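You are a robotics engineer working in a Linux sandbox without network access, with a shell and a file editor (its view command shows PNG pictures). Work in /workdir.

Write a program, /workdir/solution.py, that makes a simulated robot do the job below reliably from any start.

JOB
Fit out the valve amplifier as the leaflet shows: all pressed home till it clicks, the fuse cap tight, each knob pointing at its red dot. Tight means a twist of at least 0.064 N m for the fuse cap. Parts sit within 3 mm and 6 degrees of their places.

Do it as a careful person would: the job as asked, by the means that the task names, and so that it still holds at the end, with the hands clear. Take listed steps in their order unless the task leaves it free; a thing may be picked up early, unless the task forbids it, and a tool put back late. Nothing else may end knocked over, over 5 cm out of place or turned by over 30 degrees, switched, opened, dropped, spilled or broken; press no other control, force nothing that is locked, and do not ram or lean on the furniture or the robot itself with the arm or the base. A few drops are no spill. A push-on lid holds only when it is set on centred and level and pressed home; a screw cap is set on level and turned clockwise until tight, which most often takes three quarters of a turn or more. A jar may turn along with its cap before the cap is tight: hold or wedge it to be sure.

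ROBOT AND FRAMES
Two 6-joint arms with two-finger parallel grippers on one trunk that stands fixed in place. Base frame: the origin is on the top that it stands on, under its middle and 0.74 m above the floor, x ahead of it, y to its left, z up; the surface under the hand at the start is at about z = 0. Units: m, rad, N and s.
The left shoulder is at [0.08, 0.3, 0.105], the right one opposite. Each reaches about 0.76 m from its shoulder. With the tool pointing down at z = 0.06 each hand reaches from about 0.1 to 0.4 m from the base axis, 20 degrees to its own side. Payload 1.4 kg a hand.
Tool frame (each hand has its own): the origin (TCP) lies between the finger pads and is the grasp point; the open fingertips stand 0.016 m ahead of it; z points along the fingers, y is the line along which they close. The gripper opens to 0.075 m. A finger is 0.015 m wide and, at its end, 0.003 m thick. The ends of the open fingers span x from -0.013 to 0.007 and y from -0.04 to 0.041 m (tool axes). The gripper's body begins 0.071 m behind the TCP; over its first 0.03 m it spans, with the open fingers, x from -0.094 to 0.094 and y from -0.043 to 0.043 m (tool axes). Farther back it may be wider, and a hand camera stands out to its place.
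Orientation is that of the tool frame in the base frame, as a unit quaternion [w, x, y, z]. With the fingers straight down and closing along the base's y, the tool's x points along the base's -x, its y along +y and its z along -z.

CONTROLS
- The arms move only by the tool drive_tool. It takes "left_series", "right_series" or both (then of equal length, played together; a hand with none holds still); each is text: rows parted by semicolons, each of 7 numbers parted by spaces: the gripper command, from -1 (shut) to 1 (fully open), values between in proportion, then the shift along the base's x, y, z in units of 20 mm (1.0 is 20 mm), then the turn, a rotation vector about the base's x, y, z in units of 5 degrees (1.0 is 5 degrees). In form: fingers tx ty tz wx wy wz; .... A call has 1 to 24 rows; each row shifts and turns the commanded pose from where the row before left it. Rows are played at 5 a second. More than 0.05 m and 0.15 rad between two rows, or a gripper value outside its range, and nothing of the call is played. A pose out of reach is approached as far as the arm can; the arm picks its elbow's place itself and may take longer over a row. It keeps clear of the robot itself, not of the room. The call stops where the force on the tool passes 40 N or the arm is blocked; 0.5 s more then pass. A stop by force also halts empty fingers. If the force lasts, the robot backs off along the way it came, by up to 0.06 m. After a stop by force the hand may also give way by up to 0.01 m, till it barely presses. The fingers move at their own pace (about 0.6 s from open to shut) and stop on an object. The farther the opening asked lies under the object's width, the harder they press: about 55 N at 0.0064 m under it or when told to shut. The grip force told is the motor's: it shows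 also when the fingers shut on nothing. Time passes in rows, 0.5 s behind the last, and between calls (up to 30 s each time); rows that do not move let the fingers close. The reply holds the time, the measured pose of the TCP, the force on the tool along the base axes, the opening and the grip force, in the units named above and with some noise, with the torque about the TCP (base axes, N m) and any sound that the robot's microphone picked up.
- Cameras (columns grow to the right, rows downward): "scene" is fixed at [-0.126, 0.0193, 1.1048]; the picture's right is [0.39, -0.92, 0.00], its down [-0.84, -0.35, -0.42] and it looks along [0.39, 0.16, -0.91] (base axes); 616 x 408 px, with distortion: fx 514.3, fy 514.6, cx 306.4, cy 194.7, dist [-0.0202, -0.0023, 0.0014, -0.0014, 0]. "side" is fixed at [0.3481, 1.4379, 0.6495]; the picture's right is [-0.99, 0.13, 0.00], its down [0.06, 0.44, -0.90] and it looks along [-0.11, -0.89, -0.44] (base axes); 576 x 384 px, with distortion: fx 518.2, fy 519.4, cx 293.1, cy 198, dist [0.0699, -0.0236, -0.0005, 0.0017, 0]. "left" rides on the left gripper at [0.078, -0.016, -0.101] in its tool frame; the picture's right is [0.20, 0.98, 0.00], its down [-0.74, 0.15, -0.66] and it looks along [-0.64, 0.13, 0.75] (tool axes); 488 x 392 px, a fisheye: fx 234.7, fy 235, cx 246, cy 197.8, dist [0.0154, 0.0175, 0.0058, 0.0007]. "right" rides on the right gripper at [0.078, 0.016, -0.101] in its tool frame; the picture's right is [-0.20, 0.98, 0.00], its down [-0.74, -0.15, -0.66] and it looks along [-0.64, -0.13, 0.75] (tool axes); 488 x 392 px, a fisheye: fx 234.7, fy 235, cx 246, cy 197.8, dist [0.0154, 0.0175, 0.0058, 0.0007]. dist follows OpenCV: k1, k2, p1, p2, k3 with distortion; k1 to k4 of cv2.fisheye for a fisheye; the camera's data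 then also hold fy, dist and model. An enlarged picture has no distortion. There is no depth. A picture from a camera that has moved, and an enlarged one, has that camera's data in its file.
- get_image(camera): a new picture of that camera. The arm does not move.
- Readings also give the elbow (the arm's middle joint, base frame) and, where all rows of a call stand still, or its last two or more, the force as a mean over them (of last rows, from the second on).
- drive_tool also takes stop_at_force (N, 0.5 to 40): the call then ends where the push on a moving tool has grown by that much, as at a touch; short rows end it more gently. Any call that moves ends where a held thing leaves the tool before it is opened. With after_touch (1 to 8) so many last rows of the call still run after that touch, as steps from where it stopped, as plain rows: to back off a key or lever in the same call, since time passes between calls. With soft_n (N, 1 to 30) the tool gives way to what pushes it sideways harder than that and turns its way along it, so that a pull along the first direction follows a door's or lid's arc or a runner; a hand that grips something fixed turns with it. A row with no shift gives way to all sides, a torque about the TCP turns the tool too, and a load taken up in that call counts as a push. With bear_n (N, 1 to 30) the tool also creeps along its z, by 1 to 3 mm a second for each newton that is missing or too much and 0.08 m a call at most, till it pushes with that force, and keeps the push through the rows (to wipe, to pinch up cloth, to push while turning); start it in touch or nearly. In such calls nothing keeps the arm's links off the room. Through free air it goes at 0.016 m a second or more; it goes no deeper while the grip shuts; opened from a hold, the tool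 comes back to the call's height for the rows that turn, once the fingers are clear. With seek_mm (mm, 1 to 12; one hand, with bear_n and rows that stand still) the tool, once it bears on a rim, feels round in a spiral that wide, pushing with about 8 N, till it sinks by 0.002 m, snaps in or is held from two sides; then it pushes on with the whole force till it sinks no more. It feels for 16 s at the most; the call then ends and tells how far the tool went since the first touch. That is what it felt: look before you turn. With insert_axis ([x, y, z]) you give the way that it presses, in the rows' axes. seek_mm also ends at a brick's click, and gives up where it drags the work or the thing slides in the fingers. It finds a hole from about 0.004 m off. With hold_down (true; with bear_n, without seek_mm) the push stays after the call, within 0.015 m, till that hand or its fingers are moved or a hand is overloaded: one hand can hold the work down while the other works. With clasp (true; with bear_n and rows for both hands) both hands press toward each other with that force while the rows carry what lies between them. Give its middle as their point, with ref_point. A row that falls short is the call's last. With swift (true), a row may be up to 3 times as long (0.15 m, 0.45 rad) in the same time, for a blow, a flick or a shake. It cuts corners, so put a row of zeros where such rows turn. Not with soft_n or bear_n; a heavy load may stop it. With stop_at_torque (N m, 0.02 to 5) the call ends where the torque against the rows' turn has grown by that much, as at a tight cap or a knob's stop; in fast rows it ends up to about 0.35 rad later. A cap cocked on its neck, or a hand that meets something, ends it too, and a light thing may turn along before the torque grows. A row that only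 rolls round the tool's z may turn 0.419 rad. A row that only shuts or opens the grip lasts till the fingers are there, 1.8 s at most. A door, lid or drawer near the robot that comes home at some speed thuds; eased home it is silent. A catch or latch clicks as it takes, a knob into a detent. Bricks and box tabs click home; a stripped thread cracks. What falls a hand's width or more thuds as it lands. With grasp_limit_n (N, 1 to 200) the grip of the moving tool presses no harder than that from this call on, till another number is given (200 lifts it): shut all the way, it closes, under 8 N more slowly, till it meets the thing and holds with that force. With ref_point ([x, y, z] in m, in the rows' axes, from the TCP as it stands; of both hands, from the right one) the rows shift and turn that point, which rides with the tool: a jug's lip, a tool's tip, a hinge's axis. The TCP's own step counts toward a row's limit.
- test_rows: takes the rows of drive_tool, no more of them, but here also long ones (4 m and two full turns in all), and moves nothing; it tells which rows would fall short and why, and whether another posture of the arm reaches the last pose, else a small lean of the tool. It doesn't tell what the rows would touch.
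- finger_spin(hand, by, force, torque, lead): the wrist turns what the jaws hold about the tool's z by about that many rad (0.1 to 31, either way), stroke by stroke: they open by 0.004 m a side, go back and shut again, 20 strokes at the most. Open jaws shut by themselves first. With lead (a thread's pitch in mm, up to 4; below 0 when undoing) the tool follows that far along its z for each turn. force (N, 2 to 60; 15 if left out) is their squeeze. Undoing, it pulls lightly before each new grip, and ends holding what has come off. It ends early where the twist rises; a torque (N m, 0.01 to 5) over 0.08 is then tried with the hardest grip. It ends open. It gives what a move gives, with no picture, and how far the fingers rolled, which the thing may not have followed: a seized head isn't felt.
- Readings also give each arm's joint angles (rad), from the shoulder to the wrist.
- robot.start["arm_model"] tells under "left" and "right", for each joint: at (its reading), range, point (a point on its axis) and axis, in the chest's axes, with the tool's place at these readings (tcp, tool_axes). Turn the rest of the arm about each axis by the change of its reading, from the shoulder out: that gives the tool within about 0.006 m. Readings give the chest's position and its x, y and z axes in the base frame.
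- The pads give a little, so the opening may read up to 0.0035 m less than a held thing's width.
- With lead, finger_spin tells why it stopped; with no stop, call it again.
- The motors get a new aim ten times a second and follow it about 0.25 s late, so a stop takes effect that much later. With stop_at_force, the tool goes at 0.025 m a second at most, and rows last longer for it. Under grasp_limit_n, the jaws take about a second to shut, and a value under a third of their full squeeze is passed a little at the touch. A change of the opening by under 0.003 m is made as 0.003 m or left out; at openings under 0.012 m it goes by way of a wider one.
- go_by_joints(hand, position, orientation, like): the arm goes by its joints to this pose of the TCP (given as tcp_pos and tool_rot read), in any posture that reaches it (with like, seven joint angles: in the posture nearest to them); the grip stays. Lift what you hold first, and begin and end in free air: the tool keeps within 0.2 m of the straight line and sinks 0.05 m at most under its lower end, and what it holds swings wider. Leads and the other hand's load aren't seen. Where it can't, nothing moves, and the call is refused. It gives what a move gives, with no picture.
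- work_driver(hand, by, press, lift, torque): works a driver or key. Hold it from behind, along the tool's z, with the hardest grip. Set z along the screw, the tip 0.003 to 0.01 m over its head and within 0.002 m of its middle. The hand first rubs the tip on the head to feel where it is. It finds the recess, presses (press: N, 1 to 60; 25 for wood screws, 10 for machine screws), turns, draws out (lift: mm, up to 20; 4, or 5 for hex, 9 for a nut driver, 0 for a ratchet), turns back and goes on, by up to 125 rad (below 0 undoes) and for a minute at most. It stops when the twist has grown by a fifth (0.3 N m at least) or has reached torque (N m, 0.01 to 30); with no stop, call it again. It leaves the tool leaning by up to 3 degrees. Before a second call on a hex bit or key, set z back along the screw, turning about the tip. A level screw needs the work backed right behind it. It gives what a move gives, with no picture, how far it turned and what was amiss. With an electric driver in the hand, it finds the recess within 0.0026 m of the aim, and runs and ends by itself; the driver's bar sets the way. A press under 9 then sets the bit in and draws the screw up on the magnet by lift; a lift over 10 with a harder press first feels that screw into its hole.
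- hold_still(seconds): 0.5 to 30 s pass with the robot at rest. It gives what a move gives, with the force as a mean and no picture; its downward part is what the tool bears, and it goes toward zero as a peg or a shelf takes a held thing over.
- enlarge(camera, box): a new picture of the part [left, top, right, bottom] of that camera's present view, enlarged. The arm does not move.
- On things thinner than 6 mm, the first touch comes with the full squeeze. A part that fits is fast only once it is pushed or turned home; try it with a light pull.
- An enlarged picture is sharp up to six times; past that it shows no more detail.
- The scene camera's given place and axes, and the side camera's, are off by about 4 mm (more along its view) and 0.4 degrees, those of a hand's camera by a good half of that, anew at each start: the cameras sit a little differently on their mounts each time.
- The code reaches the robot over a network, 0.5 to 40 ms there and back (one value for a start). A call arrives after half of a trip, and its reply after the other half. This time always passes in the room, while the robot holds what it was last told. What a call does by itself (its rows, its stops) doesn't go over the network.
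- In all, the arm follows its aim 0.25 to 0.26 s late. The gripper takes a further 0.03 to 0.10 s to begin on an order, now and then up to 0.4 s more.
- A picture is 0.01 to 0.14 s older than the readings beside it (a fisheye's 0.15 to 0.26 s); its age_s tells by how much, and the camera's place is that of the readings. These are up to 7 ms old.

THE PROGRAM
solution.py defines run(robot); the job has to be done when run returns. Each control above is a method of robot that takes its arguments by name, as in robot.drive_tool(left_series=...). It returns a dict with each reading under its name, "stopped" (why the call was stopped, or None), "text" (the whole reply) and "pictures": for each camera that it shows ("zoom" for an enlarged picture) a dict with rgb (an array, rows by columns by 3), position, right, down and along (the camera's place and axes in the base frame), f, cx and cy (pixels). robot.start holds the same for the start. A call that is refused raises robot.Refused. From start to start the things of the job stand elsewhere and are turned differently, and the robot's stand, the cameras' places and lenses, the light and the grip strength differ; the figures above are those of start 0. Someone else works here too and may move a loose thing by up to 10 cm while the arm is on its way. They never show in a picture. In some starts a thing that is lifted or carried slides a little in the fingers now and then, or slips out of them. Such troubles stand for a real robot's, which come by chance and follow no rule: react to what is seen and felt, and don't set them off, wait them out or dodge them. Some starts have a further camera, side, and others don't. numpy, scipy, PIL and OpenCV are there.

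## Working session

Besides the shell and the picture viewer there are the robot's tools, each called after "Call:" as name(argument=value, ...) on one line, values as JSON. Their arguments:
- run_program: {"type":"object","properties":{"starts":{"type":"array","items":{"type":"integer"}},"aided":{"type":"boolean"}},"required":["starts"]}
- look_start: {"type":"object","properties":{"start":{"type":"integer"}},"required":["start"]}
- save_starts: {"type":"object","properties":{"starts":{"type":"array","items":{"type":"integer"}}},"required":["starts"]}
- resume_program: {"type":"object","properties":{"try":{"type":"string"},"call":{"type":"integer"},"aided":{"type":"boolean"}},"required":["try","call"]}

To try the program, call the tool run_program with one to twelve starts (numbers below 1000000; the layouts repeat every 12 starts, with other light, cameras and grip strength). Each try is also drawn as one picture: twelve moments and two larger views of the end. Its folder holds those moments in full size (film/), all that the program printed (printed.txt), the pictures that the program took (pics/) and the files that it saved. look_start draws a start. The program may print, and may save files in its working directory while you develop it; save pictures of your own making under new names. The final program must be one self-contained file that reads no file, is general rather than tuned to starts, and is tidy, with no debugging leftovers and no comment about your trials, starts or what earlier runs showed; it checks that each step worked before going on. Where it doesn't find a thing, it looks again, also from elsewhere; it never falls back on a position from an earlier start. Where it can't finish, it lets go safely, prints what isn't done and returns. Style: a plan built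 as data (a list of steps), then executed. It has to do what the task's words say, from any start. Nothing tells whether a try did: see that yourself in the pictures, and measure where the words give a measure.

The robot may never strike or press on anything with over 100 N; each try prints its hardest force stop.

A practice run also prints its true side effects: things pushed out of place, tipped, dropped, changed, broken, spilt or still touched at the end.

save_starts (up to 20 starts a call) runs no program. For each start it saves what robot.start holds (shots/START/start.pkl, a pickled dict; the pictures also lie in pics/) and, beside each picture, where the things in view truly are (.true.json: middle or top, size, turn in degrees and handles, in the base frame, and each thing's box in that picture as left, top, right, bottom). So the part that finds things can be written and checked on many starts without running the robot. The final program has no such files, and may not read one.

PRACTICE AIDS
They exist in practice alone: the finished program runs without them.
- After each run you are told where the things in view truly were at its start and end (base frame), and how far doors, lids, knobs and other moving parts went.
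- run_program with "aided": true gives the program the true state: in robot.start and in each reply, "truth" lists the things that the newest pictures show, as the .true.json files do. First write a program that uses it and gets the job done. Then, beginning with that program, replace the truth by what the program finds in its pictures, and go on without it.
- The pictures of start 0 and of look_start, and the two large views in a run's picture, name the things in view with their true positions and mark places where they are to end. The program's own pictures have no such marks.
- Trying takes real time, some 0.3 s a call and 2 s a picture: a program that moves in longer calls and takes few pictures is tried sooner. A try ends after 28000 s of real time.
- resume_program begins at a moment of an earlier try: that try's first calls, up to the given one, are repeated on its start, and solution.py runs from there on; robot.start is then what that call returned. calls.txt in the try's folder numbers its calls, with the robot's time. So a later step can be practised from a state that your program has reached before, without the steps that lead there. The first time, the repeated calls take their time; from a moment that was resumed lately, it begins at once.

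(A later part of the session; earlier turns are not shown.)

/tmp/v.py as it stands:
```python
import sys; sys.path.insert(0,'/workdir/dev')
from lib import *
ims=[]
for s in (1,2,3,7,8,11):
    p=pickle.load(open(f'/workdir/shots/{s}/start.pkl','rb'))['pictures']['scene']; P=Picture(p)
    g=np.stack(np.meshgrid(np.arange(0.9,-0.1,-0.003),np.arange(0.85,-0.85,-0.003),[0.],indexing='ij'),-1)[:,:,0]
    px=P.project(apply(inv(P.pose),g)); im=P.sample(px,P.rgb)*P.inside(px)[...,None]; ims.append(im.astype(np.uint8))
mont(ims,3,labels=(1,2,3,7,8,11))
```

```bash
cd /workdir && cat dev/hooks.py dev/lib.py dev/f6.py dev/v.py dev/ed.py; ls dev runs
```

```text
# ======== dev hooks
import pickle, time, os, sys, traceback
np.set_printoptions(precision=2,suppress=True,linewidth=200)
LOG=[]; VERB=True; KEEP=True; T0=time.process_time()
class Spy:
    def __init__(s,robot): s._r=robot; s.start=robot.start; s.Refused=robot.Refused; s.n=0; s.t=0; s.last_truth=[]; s.last=None; s.fmax=0
    def __getattr__(s,name):
        f=getattr(s._r,name)
        def call(**k):
            r=f(**k); s.n+=1; s.t=r.get('time',s.t)
            if name=='drive_tool': s.last=r
            if r.get('truth') and name=='get_image': s.last_truth=r['truth']
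            ex=[l for l in r['text'].split('\n') if not l.startswith(('left_','right_','chest','time','left joints','right joints','Picture','picture','stops so far'))]
            if (ex and name not in('get_image','enlarge')) or r['stopped']: print(f'   !{s.n}',name,[e[:170] for e in ex])
            return r
        return call
def tw(T): d=twist(T); return f'{(d[:3]/MM).round(1)} {(d[3:]/DEG).round(1)}'
_fit=fit_shape
def fit_shape(pictures,shape,prior,spread,covers=(),start=None):
    t=time.time(); f=_fit(pictures,shape,prior,spread,covers,start)
    who=sys._getframe(1).f_code.co_name
    if who=='search': return f
    if KEEP:
        for p in pictures:
            if not hasattr(p,'small'): p.small={**{k:v for k,v in p.data.items() if k!='rgb'},'jpg':cv2.imencode('.jpg',p.rgb,[cv2.IMWRITE_JPEG_QUALITY,95,cv2.IMWRITE_JPEG_SAMPLING_FACTOR,cv2.IMWRITE_JPEG_SAMPLING_FACTOR_444])[1]}
        LOG.append(dict(who=who,pics=[p.small for p in pictures],prior=prior,spread=spread,fit=tuple(f),n=SPY.n,shape={k:(v.astype(np.float32) if k=='creases' else v) for k,v in shape.__dict__.items()},covers=[({**c.__dict__,'creases':None,'walls':None,'convex':None},p,m) for c,p,m in covers],truth=SPY.last_truth))
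    else: LOG.append(0)
    body=sys._getframe(1).f_locals.get('body'); part=sys._getframe(1).f_locals.get('part')
    if VERB: print(f'       fit#{len(LOG)-1} {who} {body.name if body else part.kind.name if part else ""} @{SPY.n} share {f.share:.2f} n {f.count} step {tw(inv(prior)@f.pose)}')
    return f
def save_log():
    if KEEP: pickle.dump(LOG,open('log.pkl','wb'))
def brief(a):
    if isinstance(a,Way): return f'[{a.arm.side} {a.part.kind.name} cost {a.cost:.1f} lean {180-tilt_of(a.grasp)/DEG:.0f} on {a.place.parent.name}]'
    if isinstance(a,Part): return a.kind.name
    if isinstance(a,(Body,Kind)): return a.name
    if isinstance(a,Step): return a.label
    if isinstance(a,Arm): return a.side
    if isinstance(a,Find): return f'like {a.likeness:.2f} {a.view.camera.name}'+(f' at {((a.view.eye@a.pose)[:3,3]/MM).round(0)} axis {(a.view.eye@a.pose)[:3,2]}' if a.pose is not None else '')
    if isinstance(a,(float,int,bool,np.floating)): return f'{a:.4g}'
    if isinstance(a,tuple) and len(a)==2 and np.ndim(a[0])==0 and np.size(a[1])==6: return f'{int(a[0])} {(a[1][:3]/MM).round(1)} {(a[1][3:]/DEG).round(1)}'
    if isinstance(a,np.ndarray) and a.size<=6: return str(a)
    return '' if a is None else '.'
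def trace(cls,name,depth,before=True,after=None):
    f=getattr(cls,name)
    def g(self,*a,**k):
        head=' '*depth+f'{name}({", ".join(x for x in map(brief,a) if x!=".")}{" "+str({x:brief(y) for x,y in k.items()}) if k else ""})'
        if before: print(head,f'@{SPY.n} t {SPY.t:.0f} cpu {time.process_time()-T0:.0f}')
        r=f(self,*a,**k)
        if after: print(head,'->',after(self,r,*a,**k))
        return r
    g.__name__=name; setattr(cls,name,g)
def rel(job,way):
    P=inv(job.bench.pose_of(way.place))@job.bench.pose_of(way.part)
    return f"{(job.offset(way)/MM).round(1)} tilt {(P[:2,2]/DEG).round(1)} yaw {yaw_of(P)/DEG:.1f}"
def truth_at(job,way):
    T=SPY.last_truth; c=[t for t in T if 'chassis' in t['name']]; out=''
    if c and way.place.parent is CHASSIS:
        C=flat(*c[0]['centre'][:2],c[0]['yaw']*DEG,DECK*MM)@way.place.pose
        for t in T:
            if way.part.kind.name.split()[-1 if way.part.kind in (KNOB,SHIELD,CAP,LENS) else 0] in t['name'] and 'size' in t:
                p=apply(inv(C),t['centre'])/MM
                if norm(p[:2])<20: out+=f" TRUE {p[:2].round(1)} z {t['foot_top_z'][0]/MM-C[2,3]/MM-way.part.kind.low/MM:.0f} tilt {t['tilt']} yaw {wrap(t['yaw']*DEG-yaw_of(C))/DEG:.0f}"
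    return out
res=lambda s,r,*a,**k: brief(r)
for n in ('carry_out',): trace(Fitter,n,0)
for n in ('look_over','hunt','fit','put_down','take','back_off','locate'): trace(Fitter,n,1)
for n in ('search','choose','vantage'): trace(Fitter,n,4,False,res)
trace(Bench,'gauge',4,False,res)
trace(Arm,'mean_torque',4,False,res)
trace(Bench,'lose',4)
trace(Fitter,'watch',3,False,lambda s,r,way: rel(s,way)+f' inhand {tw(way.grasp@way.part.pose)} w {way.arm.width/MM:.1f}'+truth_at(s,way))
trace(Fitter,'inspect',3,False,lambda s,r,way: truth_at(s,way))
trace(Fitter,'regrip',3,False,lambda s,r,way,*a: rel(s,way)+f' w {way.arm.width/MM:.1f}'+truth_at(s,way))
_push=Fitter.push
def push(self,way,force,trim=0.0,stir=0.0):
    r=_push(self,way,force,trim,stir); s=way.arm.side
    print(f'     push {force:g}{" stir %g"%(stir/MM) if stir else ""} @{SPY.n} {rel(self,way)} F {SPY.last.get(s+"_mean force",SPY.last[s+"_contact_force"])}')
    return r
Fitter.push=push
_run=run
def guarded(f):
    def run(robot):
        global SPY
        SPY=Spy(robot)
        try: f(SPY)
        except Exception: print(traceback.format_exc())
        finally: save_log()
        print('END calls',SPY.n,'t',SPY.t,'cpu',round(time.process_time()-T0)); print('.'*1500)
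    return run
run=guarded(_run)
import os; os.environ["OMP_NUM_THREADS"]=os.environ["OPENBLAS_NUM_THREADS"]="1"
import glob,pickle,sys,time
for f in sorted(glob.glob('/workdir/src/[a-y]*.py')): exec(compile(open(f).read(),f,'exec'))
from mont import mont
np.set_printoptions(precision=4,suppress=True,linewidth=170)
def draw(pic,items,scale=1,gain=1.0):
    im=cv2.resize(np.clip(pic.rgb*float(gain),0,255).astype(np.uint8),None,fx=scale,fy=scale,interpolation=cv2.INTER_CUBIC)
    for k,(shape,pose,covers) in enumerate(items):
        e=visible_edges(pic,shape,pose,covers)
        for u,v in (e.pixels+0.5)*scale-0.5: cv2.circle(im,(int(u*8),int(v*8)),6,[(0,255,255),(255,0,255),(255,255,0),(0,255,0)][k%4],-1,cv2.LINE_AA,3)
    return im
def mkshape(d):
    s=Shape(); s.__dict__.update(d); return s
def load(path):
    L=pickle.load(open(path,'rb'))
    for l in L:
        l['P']=lambda l=l:[Picture({**p,'rgb':cv2.imdecode(p['jpg'],1)}) for p in l['pics']]
        l['S']=mkshape(l['shape']); l['C']=[(mkshape(c),p,m) for c,p,m in l['covers']]; l['fit']=Fit(*l['fit'])
    return L
def tw(T): d=twist(T); return f'{(d[:3]/MM).round(1)} {(d[3:]/DEG).round(1)}'
def data(path):
    D=pickle.load(open(path,'rb'))
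    for d in D: d['P']=lambda d=d:Picture({**d['pic'],'rgb':cv2.imdecode(d['pic']['jpg'],1)})
    return D
cv2.setNumThreads(1)
LAY={0:((.293,.282,-83),(.245,.55,-90),(.286,-.048,-59),(.137,.647,35),(.556,.133,-84)),1:((.251,.059,0),(.245,.35,-90),(.29,-.169,-71),(.116,.435,-5),(.56,-.07,-86)),
2:((.302,.084,-99),(.245,.35,-90),(.241,-.215,-96),None,(.554,-.063,-96)),3:((.269,.071,82),(.25,.347,-96),(.245,-.25,-104),(.17,.448,-20),(.557,-.059,-90)),
4:((.277,.288,-83),(.195,.55,-90),(.271,-.025,-90),(.06,.631,170),(.527,.141,-92)),5:((.252,.278,-90),(.245,.55,-90),(.256,-.03,-85),(.107,.595,-10),(.534,.087,-92)),
6:((.245,.277,-80),(.245,.55,-90),(.243,-.035,-93),(.118,.65,146),(.533,.176,-103)),7:((.24,.085,79),(.245,.35,-90),(.283,-.254,-87),(.161,.449,162),(.53,-.107,-97)),
8:((.247,.021,-166),(.259,.349,-87),(.324,-.249,-88),None,(.551,-.039,-89)),9:((.291,-.221,-74),(.245,.05,-90),(.267,-.551,-110),(.125,.148,47),(.566,-.413,-95)),
10:((.286,.32,85),(.251,.598,-89),(.313,-.003,-88),(.11,.678,99),(.548,.144,-84)),11:((.248,.069,3),(.245,.35,-90),(.25,-.173,-61),(.123,.43,41),(.562,-.068,-86))}
class Fake:
    def __init__(s): s.start=pickle.load(open('/workdir/shots/0/start.pkl','rb'))
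def fake_job(k):
    job=Fitter(Fake()); L=LAY[k]
    for a in job.arms: a.q=np.array([2.2*a.sign,-0.05,1.25,1.45,0,0])
    for body,p in zip((CHASSIS,BLOCK,BOARD,None,LEAFLET),L):
        if body: job.bench.add(body,np.r_[p[:2],p[2]*DEG],(MM,MM,DEG))
    if not job.bench.parts:
        for kd,body,*p in STOCK: job.bench.parts.append(Part(kd,body,shift(*np.array(p)*MM)))
    return job
from lib import *
Q,Y,SG=pickle.load(open('/tmp/qy.pkl','rb')); m=np.array(SG)=='left'; g=self_gap(np.array([0.06,0.3,0.105]),Q[m]); print(((g>0)&(Y[m]==1)).sum(),((g<0)&(Y[m]==0)).sum(),Y[m].sum())
print('start5 case',[self_gap(np.array([0.06,0.3,0.105]),pushing(np.array([0.0975,-0.3249,2.2653,1.2057,-0.0015,0.0974]),f)).round(4) for f in (0,10,20,30)])
for k in map(int,sys.argv[1:]):
    job=fake_job(k); b=job.bench; out=[]
    for st in PLAN:
        ps=[p for p in b.parts if p.kind is st.kind and not p.fitted]
        w=job.choose(ps,[st.place])
        if w is None: out.append(st.kind.name[:4]+' NONE'); part=ps[0]
        else:
            part=w.part; a=w.arm; q0=a.posture_for(b.pose_of(part)@w.grasp); q1=pushing(a.posture_for(b.pose_of(st.place)@w.setting),st.place.force)
            g=min(self_gap(a.base,q0),self_gap(a.base,q1))
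            out.append(f'{st.kind.name[:4]} {a.side[0]}{w.cost:.1f} L{np.arctan2(w.grasp[2,0],-w.grasp[2,2])/-DEG:.0f}'+(f' g{g/MM:.0f}' if g<0.03 else ''))
        b.move(part,CHASSIS,st.place.pose); part.fitted=True
        if st.kind is CAP:
            holds=frame(turn(2,YAWS))[:,None]@grasps(CAP,True); best=[]
            for a in job.arms:
                c=rate(a,b.pose_of(part)@holds.reshape(-1,4,4),(-0.0045,0.03),0.03,b.obstacles(a,[part]),b.landmarks(CHASSIS),3).reshape(24,-1)
                c=np.max([np.roll(c,j,0) for j in range(6)],0); best.append(c.min(0).round(1))
            out.append('screw '+str(np.min(best,0)[2:5]))
    print(k,' | '.join(out))
"""compact view of a printed.txt:  v.py dir [from_call to_call]"""
import sys,re,os
d=sys.argv[1]; L=open(os.path.join(d,'printed.txt')).read().split('\n')
if len(sys.argv)>2:
    a,b=int(sys.argv[2]),int(sys.argv[3]); n=0
    for l in L:
        m=re.search(r'[@!](\d+)',l)
        if m: n=int(m.group(1))
        if a<=n<=b and not l.startswith('....'): print(re.sub(r'\s+',' ',re.sub(r'\(\[(left|right).*?\]\)','',l))[:170])
    sys.exit()
out=[]; cur=''; mins={}
def flush():
    global cur,mins
    if cur: print(cur,' '.join(f'{k}{v:.2f}' for k,v in mins.items()))
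    cur=''; mins={}
f=0; st=0
for l in L:
    s=l.strip()
    if not s or s.startswith('....') or s.startswith('[ '): continue
    m=re.match(r'fit#\d+ (\w+) (.*?) ?@\d+ share ([\d.]+) n (\d+)',s)
    if m:
        gs=m[3]
        if m[1] in('sight','watch'):
            k={'chassis':'C','valve block':'B','parts board':'P'}.get(m[2],'w' if m[1]=='watch' else 's'); mins[k]=min(mins.get(k,1),float(m[3]))
        continue
    if s.startswith('carry_out'): flush(); cur=re.sub(r'carry_out\((.*?)\) (@\d+).*',r'\1\2:',s); continue
    if s.startswith('take('): m=re.match(r'take\(\[(\w)\w+ .* cost ([\d.]+) lean (\d+) on (\w+)',s); cur+=f' take({m[1]} c{m[2]} l{m[3]}{"" if m[4]=="chassis" else " "+m[4]})'; continue
    if s.startswith('push'):
        f=s.split()[1]
        if 'stir' in s: cur+='~'
        continue
    if 'heard: snap' in s and 'stopped' not in s: cur+=f' snap>{f}'; continue
    if s.startswith('inspect'): cur+=' '+re.sub(r'\s+',' ',s.split('->')[1]); continue
    if s.startswith('gauge'):
        last=gs+s.split('-> ')[1][1:]
        if ' fit' in cur: cur+=' g'+re.sub(r'\s+',' ',last)
        else: cur+=' '+last.split()[0]
        continue
    if s.startswith('mean_torque'): cur+=' %.0f'%(1000*float(s.split('-> ')[1])); continue
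    if s.startswith(('watch','choose','vantage','regrip')) and not s.endswith('->'): continue
    if s.startswith('search'): cur+=' ('+' '.join(s.split()[3:5])+')'; continue
    m=re.match(r'(fit|put_down|look_over|hunt|locate|lose|back_off)\((.*?)[,)]',s)
    if m: cur+=' '+m[1]+('' if m[1] in('fit','put_down','back_off') else ':'+m[2].split()[-1]); continue
    flush(); print('   >>',s[:200]); cur='   ...'
flush()
def sub(path,old,new,count=1):
    path='/workdir/src/'+path
    s=open(path).read(); assert s.count(old)>=1,(path,old); open(path,'w').write(s.replace(old,new,count))
def between(path,a,b,new):
    path='/workdir/src/'+path
    s=open(path).read(); i=s.index(a); j=s.index(b,i+1) if b else len(s); open(path,'w').write(s[:i]+new+s[j:])
dev:
an1.py
an2.py
ba.py
base0.py
c1.py
c2.py
c3.py
cal_c.py
cal_f.py
cal_models.py
cal_p2.py
cal_parts.py
e1.py
e2.py
e3.py
ed.py
f1.py
f2.py
f3.py
f4.py
f5.py
f6.py
fing0.py
hooks.py
kin0.py
lib.py
m1.py
m2.py
mont.py
ortho.py
s1.py
s2.py
s3.py
s4.py
s5.py
s6.py
sideview.py
truth.py
v.py
x1.py
x2.py
x3.py
x4.py
x5.py
x6.py
x7.py
x8.py
x9.py

runs:
002_start0
003_start0
004_start2
004_start7
005_start2
007_start2
007_start5
007_start7
008_start18
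008_start4
008_start8
008_start9
009_start0
010_start2
011_start2
012_start2
013_start2
013_start31
013_start9
014_start0
014_start2
014_start7
015_start2
015_start7
016_start0
016_start2
016_start9
017_start2
017_start5
017_start9
018_start2
018_start5
018_start9
019_start2
019_start9
020_start24
020_start25
020_start26
020_start27
020_start28
020_start29
020_start30
020_start32
020_start33
020_start34
020_start35
020_start43
021_start2
021_start9
022_start2
022_start5
022_start7
023_start2
```

```bash
cd /workdir && cat dev/x9.py; grep -n "knob" runs/022_start5/printed.txt | head -20; python dev/v.py runs/022_start5 | cut -c1-330 | awk '!seen[$0]++' | head -40
```

```text
def explore(robot):
    job=Fitter(robot); rng=np.random.default_rng(1); D=[]; raw=robot._r
    for arm in job.arms: arm.glide(np.r_[arm.q[0],0,1.45,1.45,0,0]); arm.glide(arm.parked)
    for arm in job.arms:
        arm.glide(np.array([0,0.1,1.75,1.3,0,0])); arm.wait(3); A=arm.reading
        n=0
        while n<700:
            r=rng.uniform(0.07,0.24); a=rng.uniform(-1.7,1.7); z=rng.uniform(0.02,0.2)
            T=frame(pointing(rng.uniform(-np.pi,np.pi),rng.choice([0,0,10,20,30,-10,-20,45,60])*DEG),arm.base*(1,1,0)+(r*np.cos(a),r*np.sin(a),z))
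            q=solve(arm.base,T)
            if slack(q)<-0.03: continue
            n+=1
            poses=chain(arm.base,np.linspace(arm.q,q,13))[-1]
            rows=';'.join(' '.join(f'{v:.4f}' for v in (0.2,*s[:3]/0.02,*s[3:]/(5*DEG))) for s in (step_between(P,Q) for P,Q in zip(poses,poses[1:])))
            try: rep=raw.test_rows(**{arm.side+'_series':rows})
            except raw.Refused as e: rep={'text':'REFUSED '+str(e)}
            D.append((arm.side,arm.q,q,rep['text']))
    pickle.dump(D,open('D.pkl','wb'))
run=guarded(explore)
32:       fit#10 gauge knob @41 share 0.84 n 153 step [0.5 0.1 0.3] [-0.4  0.  -0.6]
33:    gauge(right, knob) -> 1 [0.5 0.1 0.3] [-0.4  0.  -0.6]
34:       fit#11 gauge knob @42 share 0.83 n 154 step [ 0.4 -0.   0.5] [-0.3 -0.3 -0.5]
35:    gauge(right, knob) -> 1 [ 0.4 -0.   0.5] [-0.3 -0.3 -0.5]
36:       fit#12 gauge knob @43 share 0.81 n 158 step [0.6 0.1 0.9] [-0.  -0.4  0. ]
37:    gauge(right, knob) -> 1 [0.6 0.1 0.9] [-0.  -0.4  0. ]
244:carry_out(left knob) @508 t 604 cpu 66
245:    choose() -> [left knob cost 3.5 lean 0 on chassis]
246: take([left knob cost 3.5 lean 0 on chassis]) @508 t 604 cpu 66
248:       fit#94 sight knob 10 @512 share 0.76 n 302 step [-0.2  0.   0. ] [-0.  0. -0.]
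249:    choose() -> [left knob cost 3.8 lean 0 on chassis]
251:       fit#96 sight knob 10 @516 share 0.67 n 300 step [-0.1 -0.   0.1] [-0.  0.  0.]
253:       fit#98 sight knob 10 @522 share 0.67 n 304 step [-0. -0.  0.] [-0.  0.  0.]
255:       fit#100 sight knob 10 @529 share 0.62 n 306 step [ 0.  -0.   0.1] [-0.  0. -0.]
256: fit(knob, left knob) @535 t 626 cpu 68
257:    choose() -> [left knob cost 1.2 lean 0 on chassis]
259:       fit#102 watch knob @539 share 0.64 n 296 step [-0.1  0.2  0.2] [-0.3  0.1 -0.1]
260:       fit#103 watch knob @539 share 0.64 n 296 step [-0.1  0.2  0.2] [-0.3  0.1 -0.1]
261:   watch([left knob cost 1.2 lean 0 on chassis]) -> [11.9 -0.8 90. ] tilt [-0.1 -1.8] yaw -0.1 inhand [-0.1  0.2  0.2] [-0.3  0.1 -0.1] w 23.5 TRUE [ 1. 12.] z 89 tilt 2 yaw 0
262:    choose() -> [left knob cost 1.3 lean 0 on chassis]
 locate:chassis (0.40 scene) locate:board (0.39 scene) locate:block (0.13 scene) (0.24 side) locate:leaflet (0.60 scene) 
fuse@31: look_over:board 0.76 0.67 0.75 0.85 0.96 0.84 0.83 0.81 look_over:block 0.08 lose:valve 0.73 0.73 0.51 0.66 hunt:valve (0.25 left) take(l c4.5 l0) fit~ g0.62 [ 0.5 -0.2 0. ] [-1.3 -1.1 0. ]  TRUE [ 0. -0.] z -0 tilt 0 yaw -45 P0.62 B0.44 s0.49 C0.69 w0.51
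fuse cap@135: take(l c6.3 l0) fit~ 12 20 14 18 10 0 16 26 8 8 32 16 28 10 190 134 g0.60 [-0.4 0.1 0.1] [ 0.1 0.9 -0. ]  TRUE [ 0. -1.] z -0 tilt 0 yaw 75 P0.70 s0.57 C0.67 w0.56
pilot lens@443: take(l c7.1 l0) fit snap>16 g0.64 [-0.7 -0.6 0.9] [ 0.1 0.3 -0. ]  TRUE [ 0. -1.] z -1 tilt 0 yaw 75 P0.66 s0.44 C0.69 w0.80
left knob@508: take(l c3.5 l0) fit P0.68 s0.62 C0.69 w0.64
   >> left knob: the knob does not click home
   ... back_off 
   >> !591 drive_tool ['left hand out of reach, approached as far as the arm can: row 8 (row 8: joint 4 at its end (1 is at the shoulder); short by 0.004 m and 0.0 rad)']
   ... fit C0.70 w0.63
   >> !649 drive_tool ['left hand out of reach, approached as far as the arm can: row 9 (row 9: joint 4 at its end (1 is at the shoulder); short by 0.003 m and 0.0 rad)']
   ... fit~ C0.69 w0.64
   ... back_off fit C0.70 w0.63
   ... back_off fit~ C0.69 w0.63
   >> !885 drive_tool ['left hand out of reach, approached as far as the arm can: row 9 (row 9: joint 4 at its end (1 is at the shoulder); short by 0.007 m and 0.0 rad)']
   ... fit C0.69 w0.64
   >> !939 drive_tool ['left hand out of reach, approached as far as the arm can: row 9 (row 9: joint 4 at its end (1 is at the shoulder); short by 0.006 m and 0.0 rad)']
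   ... fit C0.69 w0.63
   ... back_off put_down P0.69 w0.60
   >> Not done: left knob, middle knob, right knob
   ... 
   >> END calls 1026 t 1118.5 cpu 92
```

```bash
cd /workdir/dev && time python f6.py 0 1 2 3 4 5 6 7 8 9 10 11
```

```text
42 72 405
start5 case [np.float64(0.0184), np.float64(0.0172), np.float64(0.0158), np.float64(0.0106)]
0 rect l0.8 L10 | outp l1.6 L30 | outp l2.2 L30 | prea l2.7 L20 g29 | prea l2.1 L10 | valv l3.0 L30 | valv l2.5 L30 | fuse l4.4 L0 | fuse l2.8 L30 | screw [7.  4.3 3.8] | pilo l6.8 L0 | knob l4.3 L0 | knob l4.2 L10 | knob l4.5 L10
1 rect l0.9 L20 | outp l1.3 L20 g29 | outp l1.3 L20 | prea l1.7 L10 | prea l10.5 L0 g7 | valv l2.2 L20 | valv r4.7 L10 g21 | fuse r4.6 L30 | fuse r2.8 L30 | screw [inf inf 2.7] | pilo l7.4 L10 | knob l3.8 L0 | knob r3.9 L0 | knob r4.5 L20
2 rect l1.0 L20 | outp l1.8 L20 g29 | outp l1.4 L20 | prea l2.2 L-10 | prea l4.9 L-20 g23 | valv l2.9 L30 | valv NONE | fuse r4.1 L0 | fuse r2.1 L0 | screw [inf 4.6 3.9] | pilo r6.8 L0 | knob l4.4 L10 | knob r4.1 L10 | knob l6.0 L30
3 rect l0.7 L10 | outp l1.0 L10 | outp l1.2 L10 | prea l2.1 L10 | prea l9.1 L-10 g12 | valv r2.8 L20 | valv r2.3 L20 | fuse r6.0 L30 | fuse r4.5 L-30 | screw [3.6 1.9 2.2] | pilo l7.5 L30 | knob l5.8 L0 | knob r8.0 L-20 g19 | knob NONE
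4 rect l0.8 L10 | outp l1.7 L30 | outp l2.2 L30 | prea l2.8 L30 | prea l2.0 L10 | valv l3.3 L30 | valv l2.7 L20 | fuse l4.3 L0 | fuse l2.6 L0 | screw [4.  4.3 3.8] | pilo l6.7 L0 | knob l4.6 L0 g30 | knob l4.0 L0 | knob l4.6 L0
5 rect l0.8 L10 | outp l1.9 L10 | outp l1.9 L20 | prea l2.8 L20 g26 | prea l2.1 L10 | valv l3.9 L20 g27 | valv l2.3 L10 | fuse l4.4 L0 | fuse l2.7 L0 | screw [4.  4.3 3.8] | pilo l6.7 L0 | knob l5.7 L-10 g22 | knob l4.0 L0 g28 | knob r4.8 L30
6 rect l0.8 L10 | outp l1.6 L30 | outp l2.1 L30 | prea l3.9 L10 | prea l2.3 L10 | valv l6.0 L10 | valv l7.7 L20 g10 | fuse l4.2 L0 | fuse l2.5 L0 | screw [4.2 2.6 3.8] | pilo l6.7 L0 | knob l7.2 L-10 g29 | knob l3.8 L0 | knob l4.4 L0
7 rect l0.7 L20 | outp l1.1 L10 | outp l1.1 L10 | prea l1.9 L10 | prea l8.5 L-10 g26 | valv r3.0 L30 | valv r2.2 L20 | fuse r5.9 L30 | fuse r4.9 L30 | screw [3.2 1.9 2.2] | pilo l7.4 L30 | knob r4.2 L10 g25 | knob r4.5 L30 | knob r6.4 L30
8 rect l0.8 L20 | outp l1.8 L-20 | outp l1.8 L20 | prea l2.2 L-10 | prea l2.9 L-10 | valv r3.9 L-30 | valv r3.8 L30 | fuse r3.8 L10 | fuse r1.9 L10 | screw [inf 2.2 2.1] | pilo r8.9 L10 g29 | knob r4.5 L-10 | knob r4.1 L10 | knob r4.2 L10
9 rect r0.8 L10 | outp r1.5 L10 | outp r1.7 L20 | prea r2.3 L30 | prea r2.1 L10 | valv r3.3 L20 | valv r1.9 L10 | fuse r4.4 L-10 | fuse r2.6 L0 | screw [6.5 6.8 4.5] | pilo r6.7 L0 | knob r4.2 L0 | knob r4.1 L10 | knob r4.5 L20
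10 rect l0.8 L20 | outp l3.1 L20 | outp l3.5 L20 g27 | prea l1.7 L10 | prea l2.1 L10 | valv l2.0 L10 | valv l2.9 L20 | fuse l3.9 L0 | fuse l2.2 L0 | screw [3.6 2.  2.3] | pilo l6.6 L0 | knob l3.6 L0 | knob l3.7 L0 | knob l4.1 L0
11 rect l0.9 L10 | outp l1.3 L20 g29 | outp l1.4 L20 | prea l1.7 L10 | prea l10.4 L0 g7 | valv l2.2 L20 | valv r5.4 L10 g19 | fuse r4.6 L30 | fuse r2.8 L30 | screw [inf 3.8 2.6] | pilo l7.3 L10 | knob r3.7 L0 | knob r4.1 L10 | knob r4.5 L20
real	0m39.125s
user	0m34.040s
sys	0m5.048s
```

```bash
cd /workdir && python dev/v.py runs/022_start5 545 592 | grep -v fit# | cut -c1-150 | head -50; tail -5 runs/022_start5/calls.txt | cut -c1-200; sed -n '570,575p' runs/022_start5/calls.txt | cut -c1-400
```

```text
 watch -> [-1. 0.7 15.6] tilt [0.3 0. ] yaw 0.0 inhand [-0. 0.1 -0.2] [-0. -0. -0.1] w 23.5 TRUE [-1. -1.] z 15 tilt 0 yaw 0
 push 2 @555 [ 2.4 -0.7 11.9] tilt [-0. -0.4] yaw 0.1 F [0.33, 0.76, 0.49]
 push 2 @556 [ 0.5 -0.3 10.2] tilt [-0.2 -0.3] yaw -0.0 F [0.78, 0.12, 0.47]
 push 2 @557 [ 0.3 -0.1 8.5] tilt [-0. -0.4] yaw -0.0 F [0.38, 0.06, 0.02]
 push 2 @558 [0.5 0.3 6.9] tilt [-0.2 -0.4] yaw -0.2 F [-0.08, 0.22, 0.2]
 push 2 @559 [0.5 0.4 5.7] tilt [-0.1 -0.4] yaw -0.2 F [0.02, -0.34, 0.25]
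 push 2 @560 [0.3 0.4 5.6] tilt [-0.1 -0.4] yaw -0.2 F [0.26, 0.06, -0.34]
 push 2.5 @561 [ 0. -0.6 5.2] tilt [-0.1 -0.4] yaw -0.0 F [0.73, 0.13, 0.13]
 watch -> [0.1 0.1 5.2] tilt [-0. -0.3] yaw 0.2 inhand [-0. 0.1 -0.1] [ 0. 0.1 -0.1] w 23.5 TRUE [0. 0.] z 5 tilt 0 yaw 0
 push 2 @565 [ 0.1 -0.3 5.3] tilt [-0. -0.2] yaw 0.1 F [-0.16, 1.07, -0.01]
 watch -> [ 0.1 -0.1 5.3] tilt [-0. -0.2] yaw 0.2 inhand [-0. 0. -0.1] [-0. 0.1 -0. ] w 23.5 TRUE [0. 0.] z 5 tilt 1 yaw 0
 push 2 @569 [ 0.1 -0.1 5.3] tilt [ 0. -0.2] yaw 0.2 F [0.41, 0.8, 0.23]
 push 4 @570 [0.4 0.1 3.8] tilt [ 0. -0.3] yaw 0.2 F [0.74, 0.6, 0.45]
 push 6 @571 [ 0.6 -0. 0.3] tilt [ 0.1 -0.1] yaw 0.0 F [-0.28, 0.68, 1.63]
 push 8 @572 [0.7 0. 0. ] tilt [ 0.1 -0.2] yaw 0.0 F [0.23, 0.47, 6.89]
 push 10 @573 [ 0.7 0. -0.2] tilt [ 0.1 -0.2] yaw 0.0 F [0.64, 0.57, 9.56]
 push 12 @574 [ 0.7 0. -0.1] tilt [ 0.1 -0.2] yaw 0.0 F [0.82, 0.41, 9.11]
 push 14 @575 [ 0.7 -0. -0.1] tilt [ 0.1 -0.2] yaw 0.0 F [0.39, 0.69, 8.98]
 push 16 @576 [ 0.7 -0. -0.1] tilt [ 0.1 -0.2] yaw 0.0 F [0.19, 0.43, 9.53]
 push 18 @577 [ 0.7 -0. -0.1] tilt [ 0.1 -0.2] yaw 0.0 F [0.81, 0.15, 8.89]
 push 20 @578 [ 0.7 -0.1 -0.1] tilt [ 0.2 -0.2] yaw 0.0 F [0.62, 0.43, 9.07]
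 push 22 @579 [ 0.7 -0.1 -0.1] tilt [ 0.2 -0.2] yaw -0.0 F [0.96, 0.02, 8.93]
 push 24 @580 [ 0.7 -0.1 -0.1] tilt [ 0.2 -0.2] yaw -0.0 F [0.81, 0.41, 9.05]
 push 26 @581 [ 0.7 -0.1 -0.1] tilt [ 0.2 -0.2] yaw -0.0 F [0.92, -0.02, 9.13]
 push 28 @582 [ 0.7 -0.1 -0.1] tilt [ 0.2 -0.2] yaw -0.0 F [0.5, 0.66, 9.15]
 push 30 @583 [ 0.7 -0.1 -0.1] tilt [ 0.2 -0.2] yaw -0.0 F [0.62, 0.29, 8.84]
 push 32 @584 [ 0.6 -0.1 -0.1] tilt [ 0.2 -0.2] yaw -0.0 F [0.87, 0.16, 9.01]
 push 34 @585 [ 0.6 -0.2 -0.1] tilt [ 0.2 -0.2] yaw -0.0 F [0.72, 0.38, 9.22]
 push 36 @586 [ 0.6 -0.2 -0.1] tilt [ 0.2 -0.2] yaw -0.0 F [0.67, 0.6, 8.95]
 push 37 @587 [ 0.6 -0.2 -0.1] tilt [ 0.2 -0.2] yaw -0.0 F [0.34, 0.58, 9.16]
 push 18.5 @588 [-0.2 0.6 7.1] tilt [ 0. -0.5] yaw 0.1 F [-0.01, -0.27, -0.45]
left knob: the knob does not click home
 back_off() @588 t 677 cpu 71
 !591 drive_tool ['left hand out of reach, approached as far as the arm can: row 8 (row 8: joint 4 at its end (1 is at the shoulder); short by 0.004 m
 fit(knob, left knob) @591 t 683 cpu 71
 choose() -> [left knob cost 1.3 lean 0 on chassis]
1022 1107.4 s drive_tool
1023 1108.2 s drive_tool
1024 1109.3 s drive_tool
1025 1114.8 s drive_tool
1026 1118.5 s drive_tool
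570 655.5 s drive_tool
571 656.6 s drive_tool
572 658.0 s drive_tool
573 659.1 s drive_tool
574 660.3 s drive_tool
575 661.5 s drive_tool
```

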